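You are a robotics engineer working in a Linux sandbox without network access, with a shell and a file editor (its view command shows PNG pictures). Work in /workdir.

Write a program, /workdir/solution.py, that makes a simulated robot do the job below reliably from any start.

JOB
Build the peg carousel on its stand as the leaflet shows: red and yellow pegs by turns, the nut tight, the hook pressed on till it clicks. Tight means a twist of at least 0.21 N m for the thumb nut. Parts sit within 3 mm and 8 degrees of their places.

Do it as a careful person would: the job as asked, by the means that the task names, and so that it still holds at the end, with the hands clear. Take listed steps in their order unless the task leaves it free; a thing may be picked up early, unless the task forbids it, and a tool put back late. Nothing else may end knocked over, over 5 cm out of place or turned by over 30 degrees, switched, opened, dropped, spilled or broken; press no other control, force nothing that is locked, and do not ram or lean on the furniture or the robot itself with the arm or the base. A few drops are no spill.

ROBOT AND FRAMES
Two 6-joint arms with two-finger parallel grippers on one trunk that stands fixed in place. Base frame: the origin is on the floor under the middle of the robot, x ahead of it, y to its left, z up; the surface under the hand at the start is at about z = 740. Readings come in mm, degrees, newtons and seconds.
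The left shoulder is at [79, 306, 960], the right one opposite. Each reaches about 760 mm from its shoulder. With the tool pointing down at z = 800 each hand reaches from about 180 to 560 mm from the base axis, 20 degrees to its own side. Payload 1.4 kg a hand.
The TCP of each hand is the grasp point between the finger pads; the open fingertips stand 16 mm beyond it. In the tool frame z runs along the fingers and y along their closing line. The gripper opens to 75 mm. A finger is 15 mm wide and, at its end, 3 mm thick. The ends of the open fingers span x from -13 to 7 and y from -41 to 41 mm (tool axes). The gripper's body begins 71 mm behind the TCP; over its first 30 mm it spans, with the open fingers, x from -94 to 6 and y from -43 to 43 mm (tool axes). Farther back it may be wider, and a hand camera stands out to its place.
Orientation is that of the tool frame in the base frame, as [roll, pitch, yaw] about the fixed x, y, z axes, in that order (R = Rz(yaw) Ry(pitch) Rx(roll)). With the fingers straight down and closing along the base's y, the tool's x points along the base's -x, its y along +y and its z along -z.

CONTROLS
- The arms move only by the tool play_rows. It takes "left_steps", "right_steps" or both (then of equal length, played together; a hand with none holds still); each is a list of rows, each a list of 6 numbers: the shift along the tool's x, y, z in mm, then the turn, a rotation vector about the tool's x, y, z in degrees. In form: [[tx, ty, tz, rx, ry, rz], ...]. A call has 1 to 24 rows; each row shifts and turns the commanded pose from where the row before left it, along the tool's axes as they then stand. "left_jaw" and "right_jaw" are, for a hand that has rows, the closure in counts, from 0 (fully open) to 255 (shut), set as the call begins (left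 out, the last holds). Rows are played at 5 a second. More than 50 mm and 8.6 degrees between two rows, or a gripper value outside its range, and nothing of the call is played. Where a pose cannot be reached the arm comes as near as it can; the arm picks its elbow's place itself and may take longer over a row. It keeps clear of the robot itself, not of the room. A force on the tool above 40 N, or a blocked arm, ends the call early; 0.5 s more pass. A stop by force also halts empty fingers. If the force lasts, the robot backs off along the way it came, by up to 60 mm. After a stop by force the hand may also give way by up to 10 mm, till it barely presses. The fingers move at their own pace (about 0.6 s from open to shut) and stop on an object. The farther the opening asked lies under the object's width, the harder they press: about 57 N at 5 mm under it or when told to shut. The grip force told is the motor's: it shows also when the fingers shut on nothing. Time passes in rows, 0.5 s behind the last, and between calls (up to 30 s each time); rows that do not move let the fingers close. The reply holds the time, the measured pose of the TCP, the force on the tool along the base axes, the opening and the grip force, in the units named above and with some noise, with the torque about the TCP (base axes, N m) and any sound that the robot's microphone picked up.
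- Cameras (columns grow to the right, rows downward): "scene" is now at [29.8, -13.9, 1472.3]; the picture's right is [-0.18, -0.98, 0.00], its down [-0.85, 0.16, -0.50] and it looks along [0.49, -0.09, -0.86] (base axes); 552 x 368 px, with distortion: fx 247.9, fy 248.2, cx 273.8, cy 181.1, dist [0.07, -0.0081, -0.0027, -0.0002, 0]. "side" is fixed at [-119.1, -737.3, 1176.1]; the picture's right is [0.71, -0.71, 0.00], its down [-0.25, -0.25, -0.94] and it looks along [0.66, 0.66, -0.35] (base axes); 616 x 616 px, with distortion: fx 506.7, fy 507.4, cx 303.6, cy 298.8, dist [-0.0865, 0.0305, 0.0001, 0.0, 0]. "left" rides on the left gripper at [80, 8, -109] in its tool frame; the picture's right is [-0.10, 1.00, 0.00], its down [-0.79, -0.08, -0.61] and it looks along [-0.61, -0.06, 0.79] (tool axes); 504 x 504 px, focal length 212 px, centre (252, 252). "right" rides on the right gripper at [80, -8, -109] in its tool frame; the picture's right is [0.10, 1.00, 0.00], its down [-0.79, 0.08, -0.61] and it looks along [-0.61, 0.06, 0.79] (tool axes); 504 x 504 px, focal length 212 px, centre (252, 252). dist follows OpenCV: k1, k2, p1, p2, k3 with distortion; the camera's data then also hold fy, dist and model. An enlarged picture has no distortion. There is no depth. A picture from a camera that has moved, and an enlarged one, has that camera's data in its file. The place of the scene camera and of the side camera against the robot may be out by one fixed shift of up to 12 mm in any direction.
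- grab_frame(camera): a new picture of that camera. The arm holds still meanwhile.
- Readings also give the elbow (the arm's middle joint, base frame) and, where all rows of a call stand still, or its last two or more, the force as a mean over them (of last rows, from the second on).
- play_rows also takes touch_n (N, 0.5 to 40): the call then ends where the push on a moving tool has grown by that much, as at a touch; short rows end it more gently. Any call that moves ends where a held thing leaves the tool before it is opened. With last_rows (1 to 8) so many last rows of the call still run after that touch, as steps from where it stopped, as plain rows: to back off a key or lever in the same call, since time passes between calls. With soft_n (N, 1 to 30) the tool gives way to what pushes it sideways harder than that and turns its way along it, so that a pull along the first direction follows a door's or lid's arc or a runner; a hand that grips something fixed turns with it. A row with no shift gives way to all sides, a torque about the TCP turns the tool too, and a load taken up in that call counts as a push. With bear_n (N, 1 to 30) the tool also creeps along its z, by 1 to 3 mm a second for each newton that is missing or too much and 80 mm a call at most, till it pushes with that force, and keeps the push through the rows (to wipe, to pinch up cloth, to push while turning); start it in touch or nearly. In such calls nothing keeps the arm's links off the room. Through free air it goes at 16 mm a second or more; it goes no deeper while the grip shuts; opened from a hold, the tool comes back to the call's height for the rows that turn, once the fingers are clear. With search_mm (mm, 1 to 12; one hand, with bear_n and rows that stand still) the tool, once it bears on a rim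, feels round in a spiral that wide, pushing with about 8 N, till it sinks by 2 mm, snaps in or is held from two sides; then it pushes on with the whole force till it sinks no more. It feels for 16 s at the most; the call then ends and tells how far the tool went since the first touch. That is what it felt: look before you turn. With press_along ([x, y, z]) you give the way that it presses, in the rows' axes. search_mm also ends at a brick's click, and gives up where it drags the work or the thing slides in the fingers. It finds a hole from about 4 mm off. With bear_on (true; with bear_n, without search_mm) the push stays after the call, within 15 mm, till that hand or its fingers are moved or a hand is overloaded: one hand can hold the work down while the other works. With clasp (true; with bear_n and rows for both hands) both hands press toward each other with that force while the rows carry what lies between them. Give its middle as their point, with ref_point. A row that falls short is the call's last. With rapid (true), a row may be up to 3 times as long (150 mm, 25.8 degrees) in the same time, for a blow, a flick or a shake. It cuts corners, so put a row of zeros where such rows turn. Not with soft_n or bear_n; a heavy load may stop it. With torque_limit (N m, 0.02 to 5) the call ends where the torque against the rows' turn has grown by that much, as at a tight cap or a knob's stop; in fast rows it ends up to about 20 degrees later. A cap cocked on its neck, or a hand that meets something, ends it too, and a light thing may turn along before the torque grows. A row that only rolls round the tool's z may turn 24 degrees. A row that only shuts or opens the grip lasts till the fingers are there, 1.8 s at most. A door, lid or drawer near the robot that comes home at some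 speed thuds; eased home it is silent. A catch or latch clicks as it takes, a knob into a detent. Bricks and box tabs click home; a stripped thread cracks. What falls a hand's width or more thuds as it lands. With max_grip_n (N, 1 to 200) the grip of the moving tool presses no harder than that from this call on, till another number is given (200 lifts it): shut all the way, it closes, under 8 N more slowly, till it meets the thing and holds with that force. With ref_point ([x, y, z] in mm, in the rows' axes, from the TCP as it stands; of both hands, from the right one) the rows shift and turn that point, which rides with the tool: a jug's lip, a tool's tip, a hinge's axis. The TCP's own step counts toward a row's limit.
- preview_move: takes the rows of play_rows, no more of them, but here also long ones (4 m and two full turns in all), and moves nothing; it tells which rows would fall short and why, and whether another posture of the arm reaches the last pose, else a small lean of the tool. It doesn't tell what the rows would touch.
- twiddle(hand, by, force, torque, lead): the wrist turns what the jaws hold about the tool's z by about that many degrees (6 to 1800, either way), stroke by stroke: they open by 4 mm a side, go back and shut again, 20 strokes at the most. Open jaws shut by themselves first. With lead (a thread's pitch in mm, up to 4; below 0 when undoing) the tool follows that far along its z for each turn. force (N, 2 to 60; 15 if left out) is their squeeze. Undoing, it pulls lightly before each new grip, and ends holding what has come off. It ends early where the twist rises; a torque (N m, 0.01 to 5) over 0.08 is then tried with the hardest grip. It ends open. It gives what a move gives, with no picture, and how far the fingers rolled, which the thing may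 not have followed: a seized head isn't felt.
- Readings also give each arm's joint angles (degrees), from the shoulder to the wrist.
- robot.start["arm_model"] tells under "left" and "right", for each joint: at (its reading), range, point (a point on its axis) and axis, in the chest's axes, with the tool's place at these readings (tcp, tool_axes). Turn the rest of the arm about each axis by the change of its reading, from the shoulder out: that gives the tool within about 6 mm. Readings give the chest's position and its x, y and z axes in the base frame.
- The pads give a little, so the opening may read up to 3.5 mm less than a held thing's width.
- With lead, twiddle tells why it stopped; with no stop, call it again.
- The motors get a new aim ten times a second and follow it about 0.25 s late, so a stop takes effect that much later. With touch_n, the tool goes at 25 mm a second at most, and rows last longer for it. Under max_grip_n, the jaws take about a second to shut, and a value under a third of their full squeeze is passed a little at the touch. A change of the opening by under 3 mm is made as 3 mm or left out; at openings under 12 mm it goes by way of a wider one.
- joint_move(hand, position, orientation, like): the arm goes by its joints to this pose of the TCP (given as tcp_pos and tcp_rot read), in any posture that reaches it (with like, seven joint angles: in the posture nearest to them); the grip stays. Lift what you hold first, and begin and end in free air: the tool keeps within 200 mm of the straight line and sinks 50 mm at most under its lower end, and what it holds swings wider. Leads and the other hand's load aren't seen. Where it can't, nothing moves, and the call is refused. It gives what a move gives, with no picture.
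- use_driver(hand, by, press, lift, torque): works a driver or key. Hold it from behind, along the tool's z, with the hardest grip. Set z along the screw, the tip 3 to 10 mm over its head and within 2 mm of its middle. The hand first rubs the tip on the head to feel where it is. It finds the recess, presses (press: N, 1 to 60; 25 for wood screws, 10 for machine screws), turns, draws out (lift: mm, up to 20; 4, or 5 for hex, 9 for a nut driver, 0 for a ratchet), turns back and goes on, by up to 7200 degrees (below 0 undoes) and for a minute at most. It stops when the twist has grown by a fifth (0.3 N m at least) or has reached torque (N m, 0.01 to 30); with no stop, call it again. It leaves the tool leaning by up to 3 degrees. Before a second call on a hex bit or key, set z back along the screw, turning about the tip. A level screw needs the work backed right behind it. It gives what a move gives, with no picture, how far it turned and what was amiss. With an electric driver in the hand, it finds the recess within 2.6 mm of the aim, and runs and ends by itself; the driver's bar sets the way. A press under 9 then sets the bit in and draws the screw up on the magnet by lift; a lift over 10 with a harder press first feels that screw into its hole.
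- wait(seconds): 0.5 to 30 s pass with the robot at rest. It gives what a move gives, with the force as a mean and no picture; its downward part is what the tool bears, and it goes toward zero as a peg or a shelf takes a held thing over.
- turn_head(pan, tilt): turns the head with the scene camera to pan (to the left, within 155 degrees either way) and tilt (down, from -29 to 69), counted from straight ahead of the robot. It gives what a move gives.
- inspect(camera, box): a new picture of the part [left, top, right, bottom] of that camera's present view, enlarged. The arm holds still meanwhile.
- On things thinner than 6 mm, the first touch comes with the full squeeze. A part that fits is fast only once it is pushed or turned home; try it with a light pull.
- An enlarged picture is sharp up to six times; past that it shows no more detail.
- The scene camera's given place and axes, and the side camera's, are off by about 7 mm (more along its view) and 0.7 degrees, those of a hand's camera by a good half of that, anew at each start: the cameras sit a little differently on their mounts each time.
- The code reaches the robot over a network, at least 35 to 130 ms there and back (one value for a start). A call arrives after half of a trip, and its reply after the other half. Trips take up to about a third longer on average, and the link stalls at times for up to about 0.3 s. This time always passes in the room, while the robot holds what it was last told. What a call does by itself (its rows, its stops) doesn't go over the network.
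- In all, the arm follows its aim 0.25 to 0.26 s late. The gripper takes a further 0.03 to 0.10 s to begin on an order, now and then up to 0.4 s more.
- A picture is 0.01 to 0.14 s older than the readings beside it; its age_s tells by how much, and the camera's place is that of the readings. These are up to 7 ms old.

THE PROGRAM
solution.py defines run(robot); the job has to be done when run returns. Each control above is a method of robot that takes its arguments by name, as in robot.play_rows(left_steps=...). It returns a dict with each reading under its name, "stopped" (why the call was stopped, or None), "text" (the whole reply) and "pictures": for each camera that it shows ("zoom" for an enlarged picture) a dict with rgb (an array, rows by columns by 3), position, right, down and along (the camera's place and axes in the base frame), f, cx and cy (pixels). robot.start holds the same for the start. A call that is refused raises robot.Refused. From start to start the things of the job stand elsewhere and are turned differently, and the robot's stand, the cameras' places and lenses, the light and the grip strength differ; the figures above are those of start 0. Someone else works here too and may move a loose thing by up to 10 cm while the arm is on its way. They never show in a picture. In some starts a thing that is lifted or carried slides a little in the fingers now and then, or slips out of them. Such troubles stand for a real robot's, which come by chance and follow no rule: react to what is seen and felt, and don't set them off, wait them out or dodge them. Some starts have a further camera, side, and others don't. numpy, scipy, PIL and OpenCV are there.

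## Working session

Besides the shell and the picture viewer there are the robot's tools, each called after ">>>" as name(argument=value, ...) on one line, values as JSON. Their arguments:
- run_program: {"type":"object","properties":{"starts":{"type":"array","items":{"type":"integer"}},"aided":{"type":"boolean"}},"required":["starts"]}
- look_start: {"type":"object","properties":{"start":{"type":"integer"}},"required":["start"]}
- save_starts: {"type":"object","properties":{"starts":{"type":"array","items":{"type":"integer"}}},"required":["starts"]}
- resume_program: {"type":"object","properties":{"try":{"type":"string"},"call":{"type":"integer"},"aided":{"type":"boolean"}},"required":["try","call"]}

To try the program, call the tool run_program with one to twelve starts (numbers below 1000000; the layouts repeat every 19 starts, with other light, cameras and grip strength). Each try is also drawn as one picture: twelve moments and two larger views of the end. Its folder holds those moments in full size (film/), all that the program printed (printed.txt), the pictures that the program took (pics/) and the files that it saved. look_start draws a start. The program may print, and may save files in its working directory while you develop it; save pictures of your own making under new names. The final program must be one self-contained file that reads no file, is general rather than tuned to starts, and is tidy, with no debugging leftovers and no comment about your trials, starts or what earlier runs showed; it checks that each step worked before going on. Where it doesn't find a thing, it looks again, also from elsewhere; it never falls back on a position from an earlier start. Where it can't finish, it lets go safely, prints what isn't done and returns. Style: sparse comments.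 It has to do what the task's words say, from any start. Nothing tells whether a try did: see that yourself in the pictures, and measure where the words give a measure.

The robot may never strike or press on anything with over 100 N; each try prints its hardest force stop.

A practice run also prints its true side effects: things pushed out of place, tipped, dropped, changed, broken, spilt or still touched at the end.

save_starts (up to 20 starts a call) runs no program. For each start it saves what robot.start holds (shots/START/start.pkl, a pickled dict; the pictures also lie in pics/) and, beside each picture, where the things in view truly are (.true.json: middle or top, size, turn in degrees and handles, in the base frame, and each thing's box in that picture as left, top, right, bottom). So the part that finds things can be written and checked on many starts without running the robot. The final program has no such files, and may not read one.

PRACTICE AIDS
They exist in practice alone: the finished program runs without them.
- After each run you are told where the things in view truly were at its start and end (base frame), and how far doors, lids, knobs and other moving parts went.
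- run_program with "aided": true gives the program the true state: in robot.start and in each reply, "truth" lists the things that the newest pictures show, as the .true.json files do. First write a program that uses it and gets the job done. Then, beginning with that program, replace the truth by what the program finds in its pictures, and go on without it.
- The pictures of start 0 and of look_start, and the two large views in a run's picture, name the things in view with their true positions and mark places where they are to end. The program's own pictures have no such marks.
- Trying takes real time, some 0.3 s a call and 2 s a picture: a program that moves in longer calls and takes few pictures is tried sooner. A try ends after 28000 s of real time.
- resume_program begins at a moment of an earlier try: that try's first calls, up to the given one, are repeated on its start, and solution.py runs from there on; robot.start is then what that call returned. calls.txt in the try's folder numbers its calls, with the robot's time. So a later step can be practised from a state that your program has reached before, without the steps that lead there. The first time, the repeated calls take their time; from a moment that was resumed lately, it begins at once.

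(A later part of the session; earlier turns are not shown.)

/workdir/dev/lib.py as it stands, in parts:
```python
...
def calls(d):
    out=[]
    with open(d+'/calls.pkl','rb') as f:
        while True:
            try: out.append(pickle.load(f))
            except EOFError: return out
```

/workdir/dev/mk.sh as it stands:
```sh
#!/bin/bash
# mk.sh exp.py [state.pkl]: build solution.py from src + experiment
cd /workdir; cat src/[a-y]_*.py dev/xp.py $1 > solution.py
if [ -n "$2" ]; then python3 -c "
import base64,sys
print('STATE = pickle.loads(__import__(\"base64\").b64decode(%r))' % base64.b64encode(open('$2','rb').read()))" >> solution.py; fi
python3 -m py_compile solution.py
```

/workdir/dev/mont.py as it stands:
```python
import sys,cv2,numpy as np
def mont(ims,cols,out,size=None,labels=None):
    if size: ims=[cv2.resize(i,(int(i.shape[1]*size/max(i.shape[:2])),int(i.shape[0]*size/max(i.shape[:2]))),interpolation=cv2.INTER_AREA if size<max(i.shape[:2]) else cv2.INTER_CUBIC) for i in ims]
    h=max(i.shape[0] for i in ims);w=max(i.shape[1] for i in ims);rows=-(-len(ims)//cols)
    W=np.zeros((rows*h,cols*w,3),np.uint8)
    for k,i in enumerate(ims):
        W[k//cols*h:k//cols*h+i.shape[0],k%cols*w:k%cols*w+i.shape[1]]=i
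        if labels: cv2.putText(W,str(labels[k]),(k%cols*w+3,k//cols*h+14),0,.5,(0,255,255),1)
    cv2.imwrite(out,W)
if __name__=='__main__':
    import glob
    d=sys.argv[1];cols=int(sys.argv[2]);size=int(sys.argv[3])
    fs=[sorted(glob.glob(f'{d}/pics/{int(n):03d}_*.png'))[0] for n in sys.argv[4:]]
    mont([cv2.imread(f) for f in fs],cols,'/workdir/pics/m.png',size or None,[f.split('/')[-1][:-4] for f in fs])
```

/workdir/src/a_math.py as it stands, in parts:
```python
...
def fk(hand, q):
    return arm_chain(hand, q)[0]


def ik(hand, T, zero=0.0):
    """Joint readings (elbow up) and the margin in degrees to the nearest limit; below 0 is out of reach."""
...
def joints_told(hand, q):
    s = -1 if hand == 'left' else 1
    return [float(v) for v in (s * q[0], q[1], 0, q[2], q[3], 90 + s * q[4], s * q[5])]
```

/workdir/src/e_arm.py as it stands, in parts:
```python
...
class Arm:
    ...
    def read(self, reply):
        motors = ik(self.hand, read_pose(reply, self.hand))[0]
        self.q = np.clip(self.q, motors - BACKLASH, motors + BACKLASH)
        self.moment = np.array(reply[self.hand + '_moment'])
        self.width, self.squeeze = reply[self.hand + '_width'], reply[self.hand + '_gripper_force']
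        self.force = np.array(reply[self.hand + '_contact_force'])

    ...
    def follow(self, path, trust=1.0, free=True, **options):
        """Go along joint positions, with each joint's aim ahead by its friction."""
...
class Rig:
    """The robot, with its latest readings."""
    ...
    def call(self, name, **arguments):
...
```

```bash
cd /workdir; cat src/f_find.py
```

```text
# ---------------------------------------------------------------- finding things in pictures

ORIGIN, STILL = np.zeros(3), np.eye(4)
WORK_X, WORK_Y = (-215.0, 300.0), (-530.0, 530.0)
COLOURS = {'arm': WHITE, 'red': RED, 'yellow': YELLOW, 'cover': TEAL, 'nut': BLACK, 'hook': TEAL}
COUNTS = {'cover': 1, 'hook': 1, 'red': 3, 'yellow': 3, 'nut': 1, 'arm': 6}


def resting(kind, R):
    """The pose in which a part turned by R has its middle over the origin and touches z = 0."""
    shape = SHAPES[kind]
    return pose(R, [*-(R @ shape.centre)[:2], -(shape.corners @ R[2]).min()])


def rest_poses(kind):
    """The ways in which a part lies on a flat top, each with the turn after which it looks the same."""
    upright, upturned = np.eye(3), rot(EX, 180)
    peg = [(upright, 180), (rot(EY, 96), 360), (rot(EX, 97), 360), (upturned, 180)]
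    arm = [(rot(EY, slope) @ rot(EX, roll), 360) for roll, slope in ((0, 5.3), (90, -2.9), (-90, -2.9), (180, 0))]
    ways = {'arm': arm,
            'red': peg, 'yellow': peg, 'cover': [(upright, 1), (upturned, 1)], 'nut': [(upright, 1), (rot(EX, 90), 180)],
            'hook': [(upright, 360), (rot(EY, 96), 360), (rot(EY, -96), 360)]}[kind]
    return [(resting(kind, R), period) for R, period in ways]


RESTS = {kind: rest_poses(kind) for kind in SHAPES}


def white_balance(view):
    mat = view.mat_colours()
    if len(mat) > 12:
        grey = np.median(mat, 0)
        view.balance(grey.mean() / grey)
    return view.gains


def blobs(mask, least):
    count, labels, stats, _ = cv2.connectedComponentsWithStats(mask.astype(np.uint8))
    return [(labels == n, stats[n]) for n in np.argsort(-stats[:, 4]) if n and stats[n, 4] >= least]


def disc(radius):
    return cv2.getStructuringElement(cv2.MORPH_ELLIPSE, (2 * int(radius) + 1,) * 2)


def find_kit(picture, top):
    """The kit's pose in the base frame from a wide picture, or None. top is the likely height of the mat."""
    camera = camera_pose(picture)
    view = View(picture, camera)
    grey = view.image[(view.image.min(2) > 60) & (view.image.max(2) < 240)].mean(0)
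    view.balance((grey.mean() / grey) ** 0.6)
    places = []
    teal = cv2.morphologyEx(cv2.morphologyEx(view.share(TEAL), cv2.MORPH_CLOSE, disc(2)), cv2.MORPH_OPEN, disc(view.f / 55))
    for mask, _ in blobs(teal > 0.4, 60):
        P = view.on_plane(np.argwhere(mask)[:, ::-1], top + HUB_TOP - 4)
        if np.hypot(*P.mean(0)[:2]) < 1000:
            places.append((np.abs(P.std(0)[:2] - 23).sum(), P.mean(0)))
    for yaw in sorted(range(-176, 180, 8), key=abs):
        for _, place in sorted(places, key=lambda p: p[0])[:4]:
            view = View(picture, inv(pose(rot(EZ, yaw), [*place[:2], top])) @ camera)
            white_balance(view)
            centre = inv(view.T)[:3, 3]
            _, support, count = fit_camera(view, [(STAND, STILL), (HUB, STILL)], [], centre,
                                           [(view.T, spread(8, [0.7, 0.7, 6]))], [8, 5, 3, 2])
            if support > 0.5 and count > 150:
                kit = camera @ inv(view.T)
                return pose(rot(EZ, np.degrees(np.arctan2(kit[1, 0], kit[0, 0]))), kit[:3, 3])


def mosaic(wide, tiles, f=1000.0):
    """Enlarged pictures joined into one, with the exposure of the wide picture."""
    spans = [(np.array([[0, 0], t['rgb'].shape[1::-1]]) - [t['cx'], t['cy']]) / t['f'] * f for t in tiles]
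    low = np.min(spans, (0, 1))
    size = tuple(int(v) for v in np.max(spans, (0, 1)) - low)

    def laid(picture, image):
        s = f / picture['f']
        shift = (0.5 - np.array([picture['cx'], picture['cy']])) * s - low - 0.5
        return cv2.warpAffine(image, np.c_[np.eye(2) * s, shift], size).astype(np.float32)

    rough = laid(wide, wide['rgb'])
    total, weight = rough * 1e-4, np.full(rough.shape[:2], 1e-4, np.float32)
    for tile in tiles:
        rows, columns = (np.minimum(np.arange(n), np.arange(n)[::-1]) for n in tile['rgb'].shape[:2])
        share = laid(tile, ramp(np.minimum.outer(rows, columns), 1, 26).astype(np.float32))
        image = laid(tile, tile['rgb'])
        a, b = rough[::3, ::3][share[::3, ::3] > 0.5], image[::3, ::3][share[::3, ::3] > 0.5]
        plain = (b.max(1) < 235) & (a.min(1) > 30)
        total += image * np.median(a[plain] / np.maximum(b[plain], 1), 0) * share[..., None]
        weight += share
    return dict(wide, rgb=total / weight[..., None], f=f, cx=-low[0], cy=-low[1])


def outline_on_table(view, mask):
    return view.on_plane(cv2.convexHull(cv2.findNonZero(mask.astype(np.uint8)))[:, 0], TABLE_Z)


def area_mask(view, x, y, z):
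    return silhouette(view, Shape([Solid(block(x, y, z), PLAIN)], step=100), STILL) > 0


def find_clutter(view):
    """The leaflet and other large things on the table as rough solids, and the pixels that they cover."""
    px = view.f / np.linalg.norm(view.T[:3, 3])
    table = area_mask(view, (WORK_X[0] + 15, 450), (-590, 590), (TABLE_Z, TABLE_Z + 1))
    table &= ~area_mask(view, MAT_X, MAT_Y, (TABLE_Z, 0))
    plain = np.median(view.image[table], 0)
    tint = np.linalg.norm(unit(view.image) - unit(plain), axis=2)
    card = cv2.morphologyEx(((view.share(WHITE) > 0.5) & table).astype(np.uint8), cv2.MORPH_CLOSE, disc(3 * px))
    for contour in cv2.findContours(card, cv2.RETR_EXTERNAL, cv2.CHAIN_APPROX_SIMPLE)[0]:
        cv2.drawContours(card, [contour], -1, 1, -1)
    solids, covered = [], np.zeros_like(card)

    def cover(mask):
        cv2.fillConvexPoly(covered, cv2.convexHull(cv2.findNonZero(mask.astype(np.uint8))), 1)

    for mask, _ in blobs(cv2.morphologyEx(card, cv2.MORPH_OPEN, np.ones((int(28 * px),) * 2, np.uint8)), 5000 * px * px):
        P = outline_on_table(view, mask)
        sides = np.roll(P, -1, 0) - P
        n = np.argmax(np.linalg.norm(sides, axis=1) * ((P + sides / 2)[:, 0] < P[:, 0].mean()))
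        along = unit(sides[n])
        back = np.cross(along, EZ) * np.sign(along[1])
        reach = (P[np.abs((P - P[n]) @ back) < 25] - P[n]) @ along
        solids.append(Solid([P[n] + along * a + back * b + EZ * z for a in (reach.min() - 4, reach.max() + 4)
                             for b, z in ((-5, 0), (150, 0), (150, 270), (55, 270))], PLAIN))
        cover(mask)
    other = ((tint > 0.13) & (view.share(TEAL) < 0.1) & table & (covered == 0)).astype(np.uint8)
    other = cv2.morphologyEx(cv2.morphologyEx(other, cv2.MORPH_CLOSE, disc(3 * px)), cv2.MORPH_OPEN, disc(16 * px))
    for mask, _ in blobs(other, 3000 * px * px):
        P = outline_on_table(view, mask)
        solids.append(Solid(np.r_[P, P.mean(0) + 0.85 * (P - P.mean(0)) + 110 * EZ], PLAIN))
        cover(mask)
    return solids, cv2.dilate(covered, disc(3 * px)) > 0


class Part:
    """A part: its pose (None while it is held), its place on the carousel and the grasps that have failed on it."""

    def __init__(self, kind, T):
        self.kind, self.shape, self.T, self.lay = kind, SHAPES[kind], T, T
        self.place, self.fast, self.moves, self.failed, self.spots = None, False, 0, [], np.zeros((0, 4, 4))

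    @property
    def body(self):
        return self.shape, self.T

    @property
    def centre(self):
        return apply(self.T, self.shape.centre)


def evidence(view, colour, ignored):
    """Per pixel: 1 for this colour, -1 for background, near 0 for what may hide a part."""
    share = view.share(colour)
    hiding = np.max([view.share(c) for c in (WOOD, TEAL, RED, YELLOW, WHITE) if c != colour], 0)
    return np.where(ignored, -0.15, share - (1 - share) * (1 - 0.85 * hiding)).astype(np.float32)


def window(view, centre, radius):
    """Corner and size of the part of the view that shows a ball, and the pixels to a millimetre there."""
    C = apply(inv(view.T), centre)
    px = view.f / max(C[2], 30)
    half = radius * px * np.linalg.norm(C) / max(C[2], 30)
    low = np.clip(view.project(C) - half, 0, [view.w - 2, view.h - 2]).astype(int)
    high = np.clip(view.project(C) + half, low + 2, [view.w, view.h]).astype(int)
    return low, high - low, px


def covered(view, weight, shape, T):
    """The evidence under a part's outline in square millimetres, and its mean."""
    low, size, px = window(view, apply(T, shape.centre), shape.radius + 2)
    mask = silhouette(view, shape, T, low, tuple(size[::-1])) > 0
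    values = weight[low[1]:low[1] + size[1], low[0]:low[0] + size[0]][mask]
    return values.sum() / px ** 2, values.mean() if len(values) else -1.0


def guesses(view, kind, weight, spot):
    """Resting poses near a spot on the mat whose outlines cover the most evidence, the best first."""
    shape, found = SHAPES[kind], []
    low, size, px = window(view, spot, 2 * shape.radius + 15)
    scale = min(1.0, 0.6 / px)
    patch = cv2.resize(weight[low[1]:low[1] + size[1], low[0]:low[0] + size[0]], None, fx=scale, fy=scale,
                       interpolation=cv2.INTER_AREA)
    rests = RESTS[kind]
    if kind == 'arm':
        rests = [(resting(kind, rot(EY, slope) @ T[:3, :3]), period) for T, period in rests for slope in (-11, 0, 9)]
    for way, (rest, period) in enumerate(rests):
        height = apply(rest, shape.centre)[2]
        middle = view.on_plane(view.pixel(spot), height)
        for yaw in range(0, period, 5 if kind == 'arm' else 10):
            T = pose(rot(EZ, yaw), [*middle[:2], 0]) @ rest
            mask = silhouette(view, shape, T, low, patch.shape, scale)
            x, y, w, h = cv2.boundingRect(mask)
            if w:
                _, best, _, at = cv2.minMaxLoc(cv2.matchTemplate(patch, mask[y:y + h, x:x + w].astype(np.float32), cv2.TM_CCORR))
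                moved = view.on_plane(view.pixel(middle) + (np.array(at) - [x, y]) / scale, height)
                found.append((best, way, yaw, shifted(T, moved - middle)))
    found.sort(key=lambda f: -f[0])
    kept = []
    for f in found:
        if f[0] > 0.6 * found[0][0] and all(f[1] != g[1] or abs(wrap(f[2] - g[2])) > 20 for g in kept):
            kept.append(f)
    return [f[3] for f in kept[:10]]


def floor_height(P):
    on_mat = (P[..., 0] > MAT_X[0]) & (P[..., 0] < MAT_X[1]) & (np.abs(P[..., 1]) < MAT_Y[1])
    return np.where(on_mat, 0.0, TABLE_Z)


def to_rest(shape, T, ray):
    """Slide a part along the line of sight until it lies on something. Returns the pose and how far it sinks in."""
    steps = np.arange(-24, 25, 0.5)
    P = apply(T, shape.P[::3]) + steps[:, None, None] * ray
    room = (P[..., 2] - floor_height(P)).min(1)
    for s in STAND.solids:
        near = ((P > s.low - 1) & (P < s.high + 1)).all(-1)
        depth = np.full(near.shape, 9.0)
        depth[near] = s.depth(P[near])
        room = np.minimum(room, depth.min(1))
    n = np.flatnonzero(room >= min(room.max() - 0.2, -0.4))[-1]
    return shifted(T, steps[n] * ray), max(0.0, -room[n])


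def best_pose(view, kind, weight, starts, others):
    """Of some starting poses, the one that fits best: its worth, the mean evidence, the edge support and the part."""
    shape, results = SHAPES[kind], []
    for start in starts:
        px = window(view, apply(start, shape.centre), 1)[2]
        reaches = np.clip(np.array([5, 3, 2]) * px, 2.5, 24)
        T, _, _ = fit_body([view], shape, start, [(start, spread([8, 8, 1], [3, 3, 10]))], reaches[:2], others)
        T, _ = to_rest(shape, T, unit(apply(T, shape.centre) - view.T[:3, 3]))
        T, _, support = fit_body([view], shape, T, [(T, spread([8, 8, 2.5], 6))], reaches[1:], others)
        area, mean = covered(view, weight, shape, T)
        likely = 0.8 if T[2, 2] < -0.5 else 1.0
        results.append((max(area, 0) * (0.5 + support.sum()) * likely, mean, support[0], Part(kind, T)))
    return max(results, key=lambda r: r[0], default=(0, 0, 0, None))


def find_parts(view, kind, count, known, ignored):
    """Up to count more parts of a kind, besides the known bodies, outside the ignored pixels."""
    colour, found = COLOURS[kind], []
    px = view.f / np.linalg.norm(view.T[:3, 3])
    ignored = ignored.copy()

    def explain(shape, T):
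        ignored[cv2.dilate(silhouette(view, shape, T), disc(1.5 * px + 0.5)) > 0] = True

    for shape, T in known:
        if (shape.colour == colour).any():
            explain(shape, T)
    tried = np.zeros_like(ignored)
    for _ in range(count + 6):
        weight = evidence(view, colour, ignored)
        solid = cv2.morphologyEx(((weight > 0.7) & ~tried).astype(np.uint8), cv2.MORPH_OPEN, disc(1.5 * px))
        spots = blobs(solid, 25 * px * px)
        if not spots or len(found) == count:
            break
        mask = spots[0][0]
        spot = view.on_plane(np.argwhere(mask).mean(0)[::-1], 10)
        _, mean, support, part = best_pose(view, kind, weight, guesses(view, kind, weight, spot),
                                           list(known) + [p.body for p in found])
        if part and mean > 0.25 and support > (0.65 if kind == 'nut' else 0.5):
            part.seen = mean, support  #DBG
            found.append(part)
            explain(*part.body)
        else:
            tried |= mask
    return found
```

```bash
cd /workdir; cat > dev/x_sync.py <<'E'
def run(robot):
    rig = Rig(robot)
    arm = rig.arms['left']
    print([(j.get('name'), j['range']) for j in robot.start['arm_model']['left']['joints']] if 'joints' in robot.start['arm_model']['left'] else robot.start['arm_model']['left'])
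    print(robot.start['truth'][:3])
    def lag(tag):
        print(tag, 'q', arm.q, 'lag', ik('left', arm.aim)[0] - arm.q, 't', rig.reply.get('time_s'))
    def wig():
        q = arm.q.copy()
        arm.follow([q + 2, q + 4, q + 4]); lag(' +')
        arm.follow([q + 2, q, q]); lag(' -')
    def sync():
        q = arm.q.copy(); T = fk('left', q)
        r = rig.call('joint_move', hand='left', position=T[:3, 3].round(2).tolist(), orientation=Rotation.from_matrix(T[:3, :3]).as_euler('xyz', degrees=True).round(3).tolist(), like=joints_told('left', q))
        arm.aim = T
        print('sync', r['stopped'], arm.q - q, repr(r['text'][:200]), repr(r['text'][-200:]))
    home = np.array([20, 10, 85, 70, 10, 30.])
    arm.follow(np.linspace(arm.q, home, 10)[1:]); lag('home')
    wig(); sync(); lag('s'); wig()
    far = home.copy(); far[5] = 130
    arm.follow(np.linspace(arm.q, far, 14)[1:]); lag('far')
    print(rig.reply['stopped'], repr(rig.reply['text'][:400]), repr(rig.reply['text'][-300:]), list(rig.reply))
    arm.follow(np.linspace(arm.q, home, 14)[1:]); lag('home')
    wig(); sync(); lag('s'); wig()
    far = np.array([20, 60, 15, 40, 10, 30.])
    for e in (30, 26, 24, 22, 20, 18):
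        far[2] = e
        arm.follow(np.linspace(arm.q, far, 14 if e == 30 else 3)[1:]); lag('far')
        print(repr(rig.reply['text'][:100]))
    sync(); lag('s')
    arm.follow(np.linspace(arm.q, home, 14)[1:]); lag('home')
    wig()
E
dev/mk.sh dev/x_sync.py; cat dev/lib.py | head -60; cat dev/v2.py
```

```text
import glob,pickle,sys,json,os
for _f in sorted(glob.glob('/workdir/src/[a-y]_*.py')): exec(compile(open(_f).read(),_f,'exec'))
sys.path.insert(0,'/workdir/dev')
from mont import mont
np.set_printoptions(precision=2,suppress=True,linewidth=170)
I4=np.eye(4)
def draw(v,items,up=1,col=(255,0,255),others=()):
    im=cv2.resize(v.rgb[...,::-1].copy(),None,fx=up,fy=up,interpolation=cv2.INTER_CUBIC)
    for sh,T in items:
        k,_=visible_edges(v,sh,T,others,900)
        for p in v.pixel(apply(T,sh.P[k])): cv2.circle(im,tuple(np.int32(np.round(((p+.5)*up-.5)*16))),10,col,-1,cv2.LINE_AA,4)
    return im
def pics(run):
    L=pickle.load(open(f'/workdir/runs/{run}/log.pkl','rb'));out=[];last=L[0][2]
    for n,(name,k,r) in enumerate(L):
        if 'left_tcp_pos' in r: last=r
        if name in('inspect','grab_frame'): out.append((n,name,k['camera'],list(r['pictures'].values())[0],last))
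    return out,L[0][2]
def load(s):
    o=pickle.load(open(sorted(glob.glob(f'/workdir/runs/01[12]_start{s}/out.pkl'))[-1],'rb'));K=find_kit(o['all'],749)
    m=mosaic(o['all'],[t for b,t in o['tiles']]);v=View(m,inv(K)@camera_pose(m));g=white_balance(v)
    H,sup,c=fit_camera(v,[(STAND,I4),(HUB,I4)],[],inv(v.T)[:3,3],[(v.T,spread(8,1))],[10,6,3,2,2])
    return o,K,v,sup
HUBS={0:(560,-100),1:(510,-100),8:(510,-100),2:(560,0),9:(560,0),12:(560,0),16:(560,0),3:(510,0),4:(510,50),6:(510,50),7:(510,50),11:(510,50),5:(460,200),10:(510,-50),18:(510,-50),13:(510,100),14:(560,-50),15:(510,150),17:(410,250)}
NAMES={'carousel arm':'arm','hub cover':'cover','red hanging peg':'red','yellow hanging peg':'yellow','thumb nut':'nut','swivel hook':'hook'}
def survey(s):
    o,K,v,sup=load(s);sol,cov=find_clutter(v)
    ign=cov|~area_mask(v,WORK_X,WORK_Y,(TABLE_Z,40))
    known=[(STAND,I4),(HUB,I4)];parts=[]
    for kind in ('cover','hook','red','yellow','nut','arm'):
        f=find_parts(v,kind,COUNTS[kind],known,ign);parts+=f;known+=[p.body for p in f]
    return o,K,v,sol,parts
def nominal_mount(hand):
    s = 1 if hand == 'left' else -1
    along = unit([-80, -8 * s, 103.6]);right = unit(np.cross(EZ, along)) * -1
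    return pose(np.c_[right, np.cross(along, right), along], [80, 8 * s, -109])
def note(*a,**k): pass
SH=dict(SHAPES,STAND=STAND,HUB=HUB,PALM=PALM,F1=FINGERS[1],F0=FINGERS[-1])
def rundir(s,n=None): return sorted(glob.glob(f'/workdir/runs/{"%03d"%n if n else "*"}_start{s}'))[-1]
def getview(d,n):
    o=pickle.load(open(f'{d}/v{n:03d}.pkl','rb'));rgb=cv2.imdecode(o['jpg'],1)[...,::-1].copy()
    v=View(dict(rgb=rgb,f=o['f'],cx=o['c'][0]+.5,cy=o['c'][1]+.5),o['T'],o['gains'],[(SH[k],T) for k,T in o['blind']])
    return v,[(SH[k],T) for k,T in o['bodies']]
def calls(d):
    out=[]
    with open(d+'/calls.pkl','rb') as f:
        while True:
            try: out.append(pickle.load(f))
            except EOFError: return out
# v2.py cols size START[:RUN]/n ...
exec(open('/workdir/dev/lib.py').read().replace("'/workdir/src/[a-y]_*.py'","'/workdir/src/[a-f]_*.py'"))
ims=[]
for a in sys.argv[3:]:
    s,n=a.split('/');s=s.split(':');n=int(n);v,b=getview(rundir(s[0],int(s[1]) if len(s)>1 else None),abs(n));ims.append(draw(v,b if n>0 else [],2 if v.w<600 and int(sys.argv[2])>600 else 1))
mont(ims,int(sys.argv[1]),'/workdir/pics/m.png',int(sys.argv[2]),sys.argv[3:])
```

>>> run_program(starts=[2], aided=true)

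```text
start 2: the program ran to its end; ended at 35 s after 23 calls; force stops 0; side effects: none; picture: runs/023_start2/film.png
truly, at the start (base frame, mm): carousel arm middle [461.0, 113.0, 755.0], turned -87.0 degrees; carousel arm middle [463.0, 330.0, 758.0], turned 87.0 degrees; carousel arm middle [538.0, 262.0, 763.0], turned -79.0 degrees; carousel arm middle [660.0, 295.0, 763.0], turned 142.0 degrees; carousel arm middle [564.0, 146.0, 755.0], turned 162.0 degrees; carousel arm middle [652.0, 150.0, 755.0], turned -92.0 degrees; hub cover middle [623.0, -317.0, 757.0], turned 103.0 degrees; red hanging peg middle [478.0, -190.0, 781.0], turned -134.0 degrees; red hanging peg middle [505.0, -270.0, 787.0], turned -90.0 degrees; red hanging peg middle [532.0, -389.0, 781.0], turned -82.0 degrees; yellow hanging peg middle [408.0, -196.0, 781.0], turned 49.0 degrees; yellow hanging peg middle [462.0, -277.0, 781.0], turned -4.0 degrees; yellow hanging peg middle [413.0, -359.0, 781.0], turned -4.0 degrees; thumb nut middle [625.0, -170.0, 754.0], turned -170.0 degrees; swivel hook middle [557.0, -222.0, 757.0], turned -175.0 degrees; carousel hub middle [560.0, 0.0, 828.0], turned -90.0 degrees
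truly, at the end (base frame, mm): carousel arm middle [461.0, 113.0, 755.0], turned -87.0 degrees; carousel arm middle [463.0, 330.0, 758.0], turned 87.0 degrees; carousel arm middle [538.0, 262.0, 763.0], turned -79.0 degrees; carousel arm middle [660.0, 295.0, 763.0], turned 142.0 degrees; carousel arm middle [564.0, 146.0, 755.0], turned 162.0 degrees; carousel arm middle [652.0, 150.0, 755.0], turned -92.0 degrees; hub cover middle [623.0, -317.0, 757.0], turned 103.0 degrees; red hanging peg middle [478.0, -190.0, 781.0], turned -134.0 degrees; red hanging peg middle [505.0, -270.0, 787.0], turned -90.0 degrees; red hanging peg middle [532.0, -389.0, 781.0], turned -82.0 degrees; yellow hanging peg middle [408.0, -196.0, 781.0], turned 49.0 degrees; yellow hanging peg middle [462.0, -277.0, 781.0], turned -4.0 degrees; yellow hanging peg middle [413.0, -359.0, 781.0], turned -4.0 degrees; thumb nut middle [625.0, -170.0, 754.0], turned -170.0 degrees; swivel hook middle [557.0, -222.0, 757.0], turned -175.0 degrees; carousel hub middle [560.0, 0.0, 828.0], turned -90.0 degrees
' ', 4.8, 0.0, 91.4, 83.1, 89.3, 9.6]\nright_elbow: [101.1, -293.1, 1222.9]\nchest position: [-0.1, -0.0, 959.8]\nchest axes: [[1.0, 0.0, 0.0], [0.0, 1.0, 0.0], [0.0, 0.0, 1.0]]\nhead pan, tilt: [-2.5, 55.8]'
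s q [19.6  10.24 84.76 70.48  8.57  4.26] lag [ 0.   -0.04  0.08 -0.15 -0.01  0.  ] t 18.2
 + q [23.65 14.67 88.52 74.74 12.26  8.16] lag [0.38 0.54 0.52 0.33 0.74 0.61] t 19.3
 - q [19.85 10.37 84.59 70.75  8.88  4.41] lag [-0.5  -0.9  -0.31 -0.76 -0.74 -0.44] t 20.7
far q [20.11 60.29 29.33 40.15 10.23 29.96] lag [ 0.3   0.56  0.23 -0.71  0.3   0.59] t 23.8
'time_s: 23.8\nleft_tcp_pos: [677.5, 519.5, 968.6]\nleft_tcp_rot: [155.6, 46.3, 154.9]\nleft_contact_for'
far q [20.01 59.76 23.4  40.26  9.75 30.01] lag [-0.33 -0.55  2.2  -0.96 -0.27  0.31] t 24.8
'time_s: 24.8\nleft_tcp_pos: [687.5, 519.8, 1017.3]\nleft_tcp_rot: [148.1, 50.3, 149.3]\nleft_contact_fo'
far q [20.01 59.72 24.79 38.46  9.8  30.06] lag [-0.2   1.05 -0.45  0.59  0.65  0.14] t 25.7
'time_s: 25.7\nleft_tcp_pos: [690.6, 520.8, 1013.0]\nleft_tcp_rot: [147.6, 50.6, 148.8]\nleft_contact_fo'
far q [20.01 61.19 22.86 39.83  9.98 30.05] lag [-0.12 -0.17 -1.13  0.65  0.67  0.08] t 26.7
'time_s: 26.7\nleft_tcp_pos: [690.7, 520.6, 1005.8]\nleft_tcp_rot: [148.9, 50.1, 149.7]\nleft_contact_fo'
far q [20.01 58.93 22.81 39.26  9.98 30.05] lag [-0.08  0.42 -3.41  1.46  0.4   0.05] t 27.6
'time_s: 27.6\nleft_tcp_pos: [690.0, 520.7, 1034.4]\nleft_tcp_rot: [145.1, 51.9, 146.8]\nleft_contact_fo'
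far q [20.01 60.07 19.56 39.61 10.01 30.09] lag [-0.05  0.65 -2.18  1.02  0.2  -0.01] t 28.6
'time_s: 28.6\nleft_tcp_pos: [693.4, 522.3, 1043.5]\nleft_tcp_rot: [142.9, 52.9, 145.0]\nleft_contact_fo'
sync None [ 0.    0.03 -0.08  0.35 -0.15 -0.07] 'time_s: 29.4\nleft_tcp_pos: [692.3, 522.9, 1042.6]\nleft_tcp_rot: [143.3, 52.7, 145.6]\nleft_contact_force: [-1.2, -0.3, 0.3]\nleft_moment: [-0.04, -0.02, 0.02]\nleft_width: 75.0\nleft_gripper_force: 0.1\nle' ', 4.8, 0.0, 91.4, 83.1, 89.3, 9.6]\nright_elbow: [101.1, -293.1, 1222.9]\nchest position: [-0.1, -0.0, 959.8]\nchest axes: [[1.0, 0.0, 0.0], [0.0, 1.0, 0.0], [0.0, 0.0, 1.0]]\nhead pan, tilt: [-2.5, 55.8]'
s q [20.01 60.09 19.48 39.96  9.86 30.02] lag [-0.   -0.03  0.08 -0.35  0.15  0.07] t 29.4
home q [20.01 10.34 84.7  70.11 10.17 30.07] lag [ 0.01 -0.96  0.63  0.49  0.36 -0.  ] t 32.5
 + q [24.04 14.37 88.91 74.3  13.95 34.38] lag [0.35 0.59 0.22 0.37 0.69 0.25] t 33.7
 - q [20.06 10.53 84.37 70.45 10.41 30.09] lag [-0.36 -0.9  -0.25 -0.8  -0.7  -0.34] t 35.0
```

```bash
cd /workdir; cut -c1-900 runs/023_start2/printed.txt | head -20; grep -n -i "reach\|short" runs/023_start2/calls.txt | head -5; python3 - <<'E'
exec(open('/workdir/dev/lib.py').read().replace("'/workdir/src/[a-y]_*.py'","'/workdir/src/[a]_*.py'"))
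for c in calls('/workdir/runs/023_start2'):
    t=c['r'].get('text','');l=[x for x in t.split('\n') if not x.startswith(('left_','right_','time','chest','head'))]
    if l: print(c['n'],c['r']['stopped'],l,[k for k in c['r'] if not k.startswith(('left_','right_','time','chest','head'))])
E
```

```text
{'at': [-23.23, 6.53, 0.0, 90.23, 83.53, 91.16, -22.95], 'range': [[-148.0, 173.0], [-88.0, 118.0], [0.0, 0.0], [2.0, 175.0], [-88.0, 88.0], [2.0, 178.0], [-118.0, 118.0]], 'point': [[60.0, 300.0, -40.9], [78.4, 307.9, 0.0], [78.4, 307.9, 0.0], [106.0, 319.7, 262.3], [336.0, 418.5, 293.0], [372.0, 433.9, 218.8], [335.2, 418.9, 183.7]], 'axis': [[0.0, 0.0, -1.0], [-0.3945, 0.9189, 0.0], [0.0, 0.0, 0.0], [-0.3945, 0.9189, 0.0], [-0.3945, 0.9189, 0.0], [0.9189, 0.3945, -0.0051], [0.0127, -0.0165, 0.9998]], 'slides': [False, False, False, False, False, False, False], 'tcp': [289.6, 420.9, 53.3], 'tool_axes': [[-0.9999, -0.0051, 0.0126], [-0.0048, 0.9999, 0.0166], [-0.0127, 0.0165, -0.9998]]}
[{'name': 'carousel arm', 'centre': [461.0, 113.0, 755.0], 'size': [119.0, 22.0, 22.0], 'yaw': -87.0, 'tilt': 6, 'foot_top_z': [738.0, 773.0]}, {'name': 'carousel arm', 'centre': [463.0, 330.0, 758.0], 'size': [119.0, 22.0, 22.0], 'yaw': 87.0, 'tilt': 9, 'foot_top_z': [738.0, 778.0]}, {'name': 'carousel arm', 'centre': [538.0, 262.0, 763.0], 'size': [119.0, 22.0, 22.0], 'yaw': -79.0, 'tilt': 0, 'foot_top_z': [752.0, 774.0]}]
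home q [19.81 10.43 84.77 70.29  9.48 29.93] lag [-0.19  0.41 -0.25 -0.74  0.99  0.49] t 2.4
 + q [23.91 14.1  89.3  74.1  13.43 33.88] lag [ 0.28  1.05 -0.03  0.64  0.59  0.49] t 3.5
 - q [19.81 10.   85.04 70.37  9.52 29.95] lag [-0.32 -0.42 -0.69 -0.61 -0.51 -0.44] t 4.9
sync None [ 0.    0.05 -0.17 -0.04  0.16  0.14] 'time_s: 5.6\nleft_tcp_pos: [382.2, 409.6, 1015.3]\nleft_tcp_rot: [-179.2, 17.6, 168.6]\nleft_contact_force: [0.1, 0.3, 1.4]\nleft_moment: [-0.01, -0.03, 0.02]\nleft_width: 75.0\nleft_gripper_force: 0.1\nleft' ', 4.8, 0.0, 91.4, 83.1, 89.3, 9.6]\nright_elbow: [101.1, -293.1, 1222.9]\nchest position: [-0.1, -0.0, 959.8]\nchest axes: [[1.0, 0.0, 0.0], [0.0, 1.0, 0.0], [0.0, 0.0, 1.0]]\nhead pan, tilt: [-2.5, 55.8]'
s q [19.81 10.06 84.87 70.33  9.68 30.09] lag [ 0.   -0.05  0.17  0.04 -0.16 -0.14] t 5.6
 + q [23.99 14.09 89.31 74.23 13.75 34.11] lag [ 0.16  0.78 -0.02  0.6   0.49  0.43] t 6.8
 - q [19.68 10.   85.29 70.02  9.95 30.  ] lag [-0.19 -0.66 -0.93 -0.24 -0.74 -0.34] t 8.1
far q [ 19.86  10.01  84.58  70.05   9.89 117.13] lag [ 0.45 -0.4  -0.54 -0.17  0.65 13.33] t 11.1
None 'time_s: 11.1\nleft_tcp_pos: [431.5, 446.1, 1029.6]\nleft_tcp_rot: [161.9, 1.5, 81.3]\nleft_contact_force: [-1.3, -1.3, -2.2]\nleft_moment: [-0.01, -0.02, 0.01]\nleft_width: 75.0\nleft_gripper_force: 0.1\nleft_joint angles: [-20.0, 10.0, 0.0, 84.6, 70.1, 80.1, -117.2]\nleft_elbow: [122.0, 323.1, 1220.2]\nleft hand out of reach, approached as far as the arm can: row 12 (row 12: joint 6 at its end (1 is at th' "er_force: 0.1\nright_joint angles: [9.6, 4.8, 0.0, 91.4, 83.1, 89.3, 9.6]\nright_elbow: [101.1, -293.1, 1222.9]\nleft joints allow a turn about the tool's z of: [0.0, -240.0]\nchest position: [-0.1, -0.0, 959.8]\nchest axes: [[1.0, 0.0, 0.0], [0.0, 1.0, 0.0], [0.0, 0.0, 1.0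]]\nhead pan, tilt: [-2.5, 55.8]" ['stopped', 'text', 'time_s', 'left_tcp_pos', 'left_tcp_rot', 'left_contact_force', 'left_moment', 'left_width', 'left_gripper_force', 'left_joint angles', 'left_elbow', 'lef
home q [19.86 10.03 85.07 69.71  9.76 16.93] lag [ 0.58 -0.27  0.29 -0.19  0.89 12.66] t 14.6
 + q [23.51 12.12 91.89 72.   15.52  7.94] lag [ 0.68  2.72 -2.48  2.24 -1.23 13.49] t 16.0
 - q [19.6  10.19 84.85 70.33  8.56  4.26] lag [-0.03 -0.88 -0.34 -1.    0.64 12.34] t 17.3
sync None [ 0.    0.04 -0.08  0.15  0.01  0.  ] 'time_s: 18.2\nleft_tcp_pos: [381.7, 391.3, 1015.9]\nleft_tcp_rot: [-172.5, 15.1, -164.8]\nleft_contact_force: [0.9, 0.0, 0.4]\nleft_moment: [-0.01, 0.01, -0.01]\nleft_width: 75.0\nleft_gripper_force: 0.0\nle' ', 4.8, 0.0, 91.4, 83.1, 89.3, 9.6]\nright_elbow: [101.1, -293.1, 1222.9]\nchest position: [-0.1, -0.0, 959.8]\nchest axes: [[1.0, 0.0, 0.0], [0.0, 1.0, 0.0], [0.0, 0.0, 1.0]]\nhead pan, tilt: [-2.5, 55.8]'
s q [19.6  10.24 84.76 70.48  8.57  4.26] lag [ 0.   -0.04  0.08 -0.15 -0.01  0.  ] t 18.2
 + q [23.65 14.67 88.52 74.74 12.26  8.16] lag [0.38 0.54 0.52 0.33 0.74 0.61] t 19.3
 - q [19.85 10.37 84.59 70.75  8.88  4.41] lag [-0.5  -0.9  -0.31 -0.76 -0.74 -0.44] t 20.7
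far q [20.11 60.29 29.33 40.15 10.23 29.96] lag [ 0.3   0.56  0.23 -0.71  0.3   0.59] t 23.8
'time_s: 23.8\nleft_tcp_pos: [677.5, 519.5, 968.6]\nleft_tcp_rot: [155.6, 46.3, 154.9]\nleft_contact_for'Traceback (most recent call last):
  File "<stdin>", line 1, in <module>
  File "<string>", line 38, in <module>
NameError: name 'SHAPES' is not defined
```

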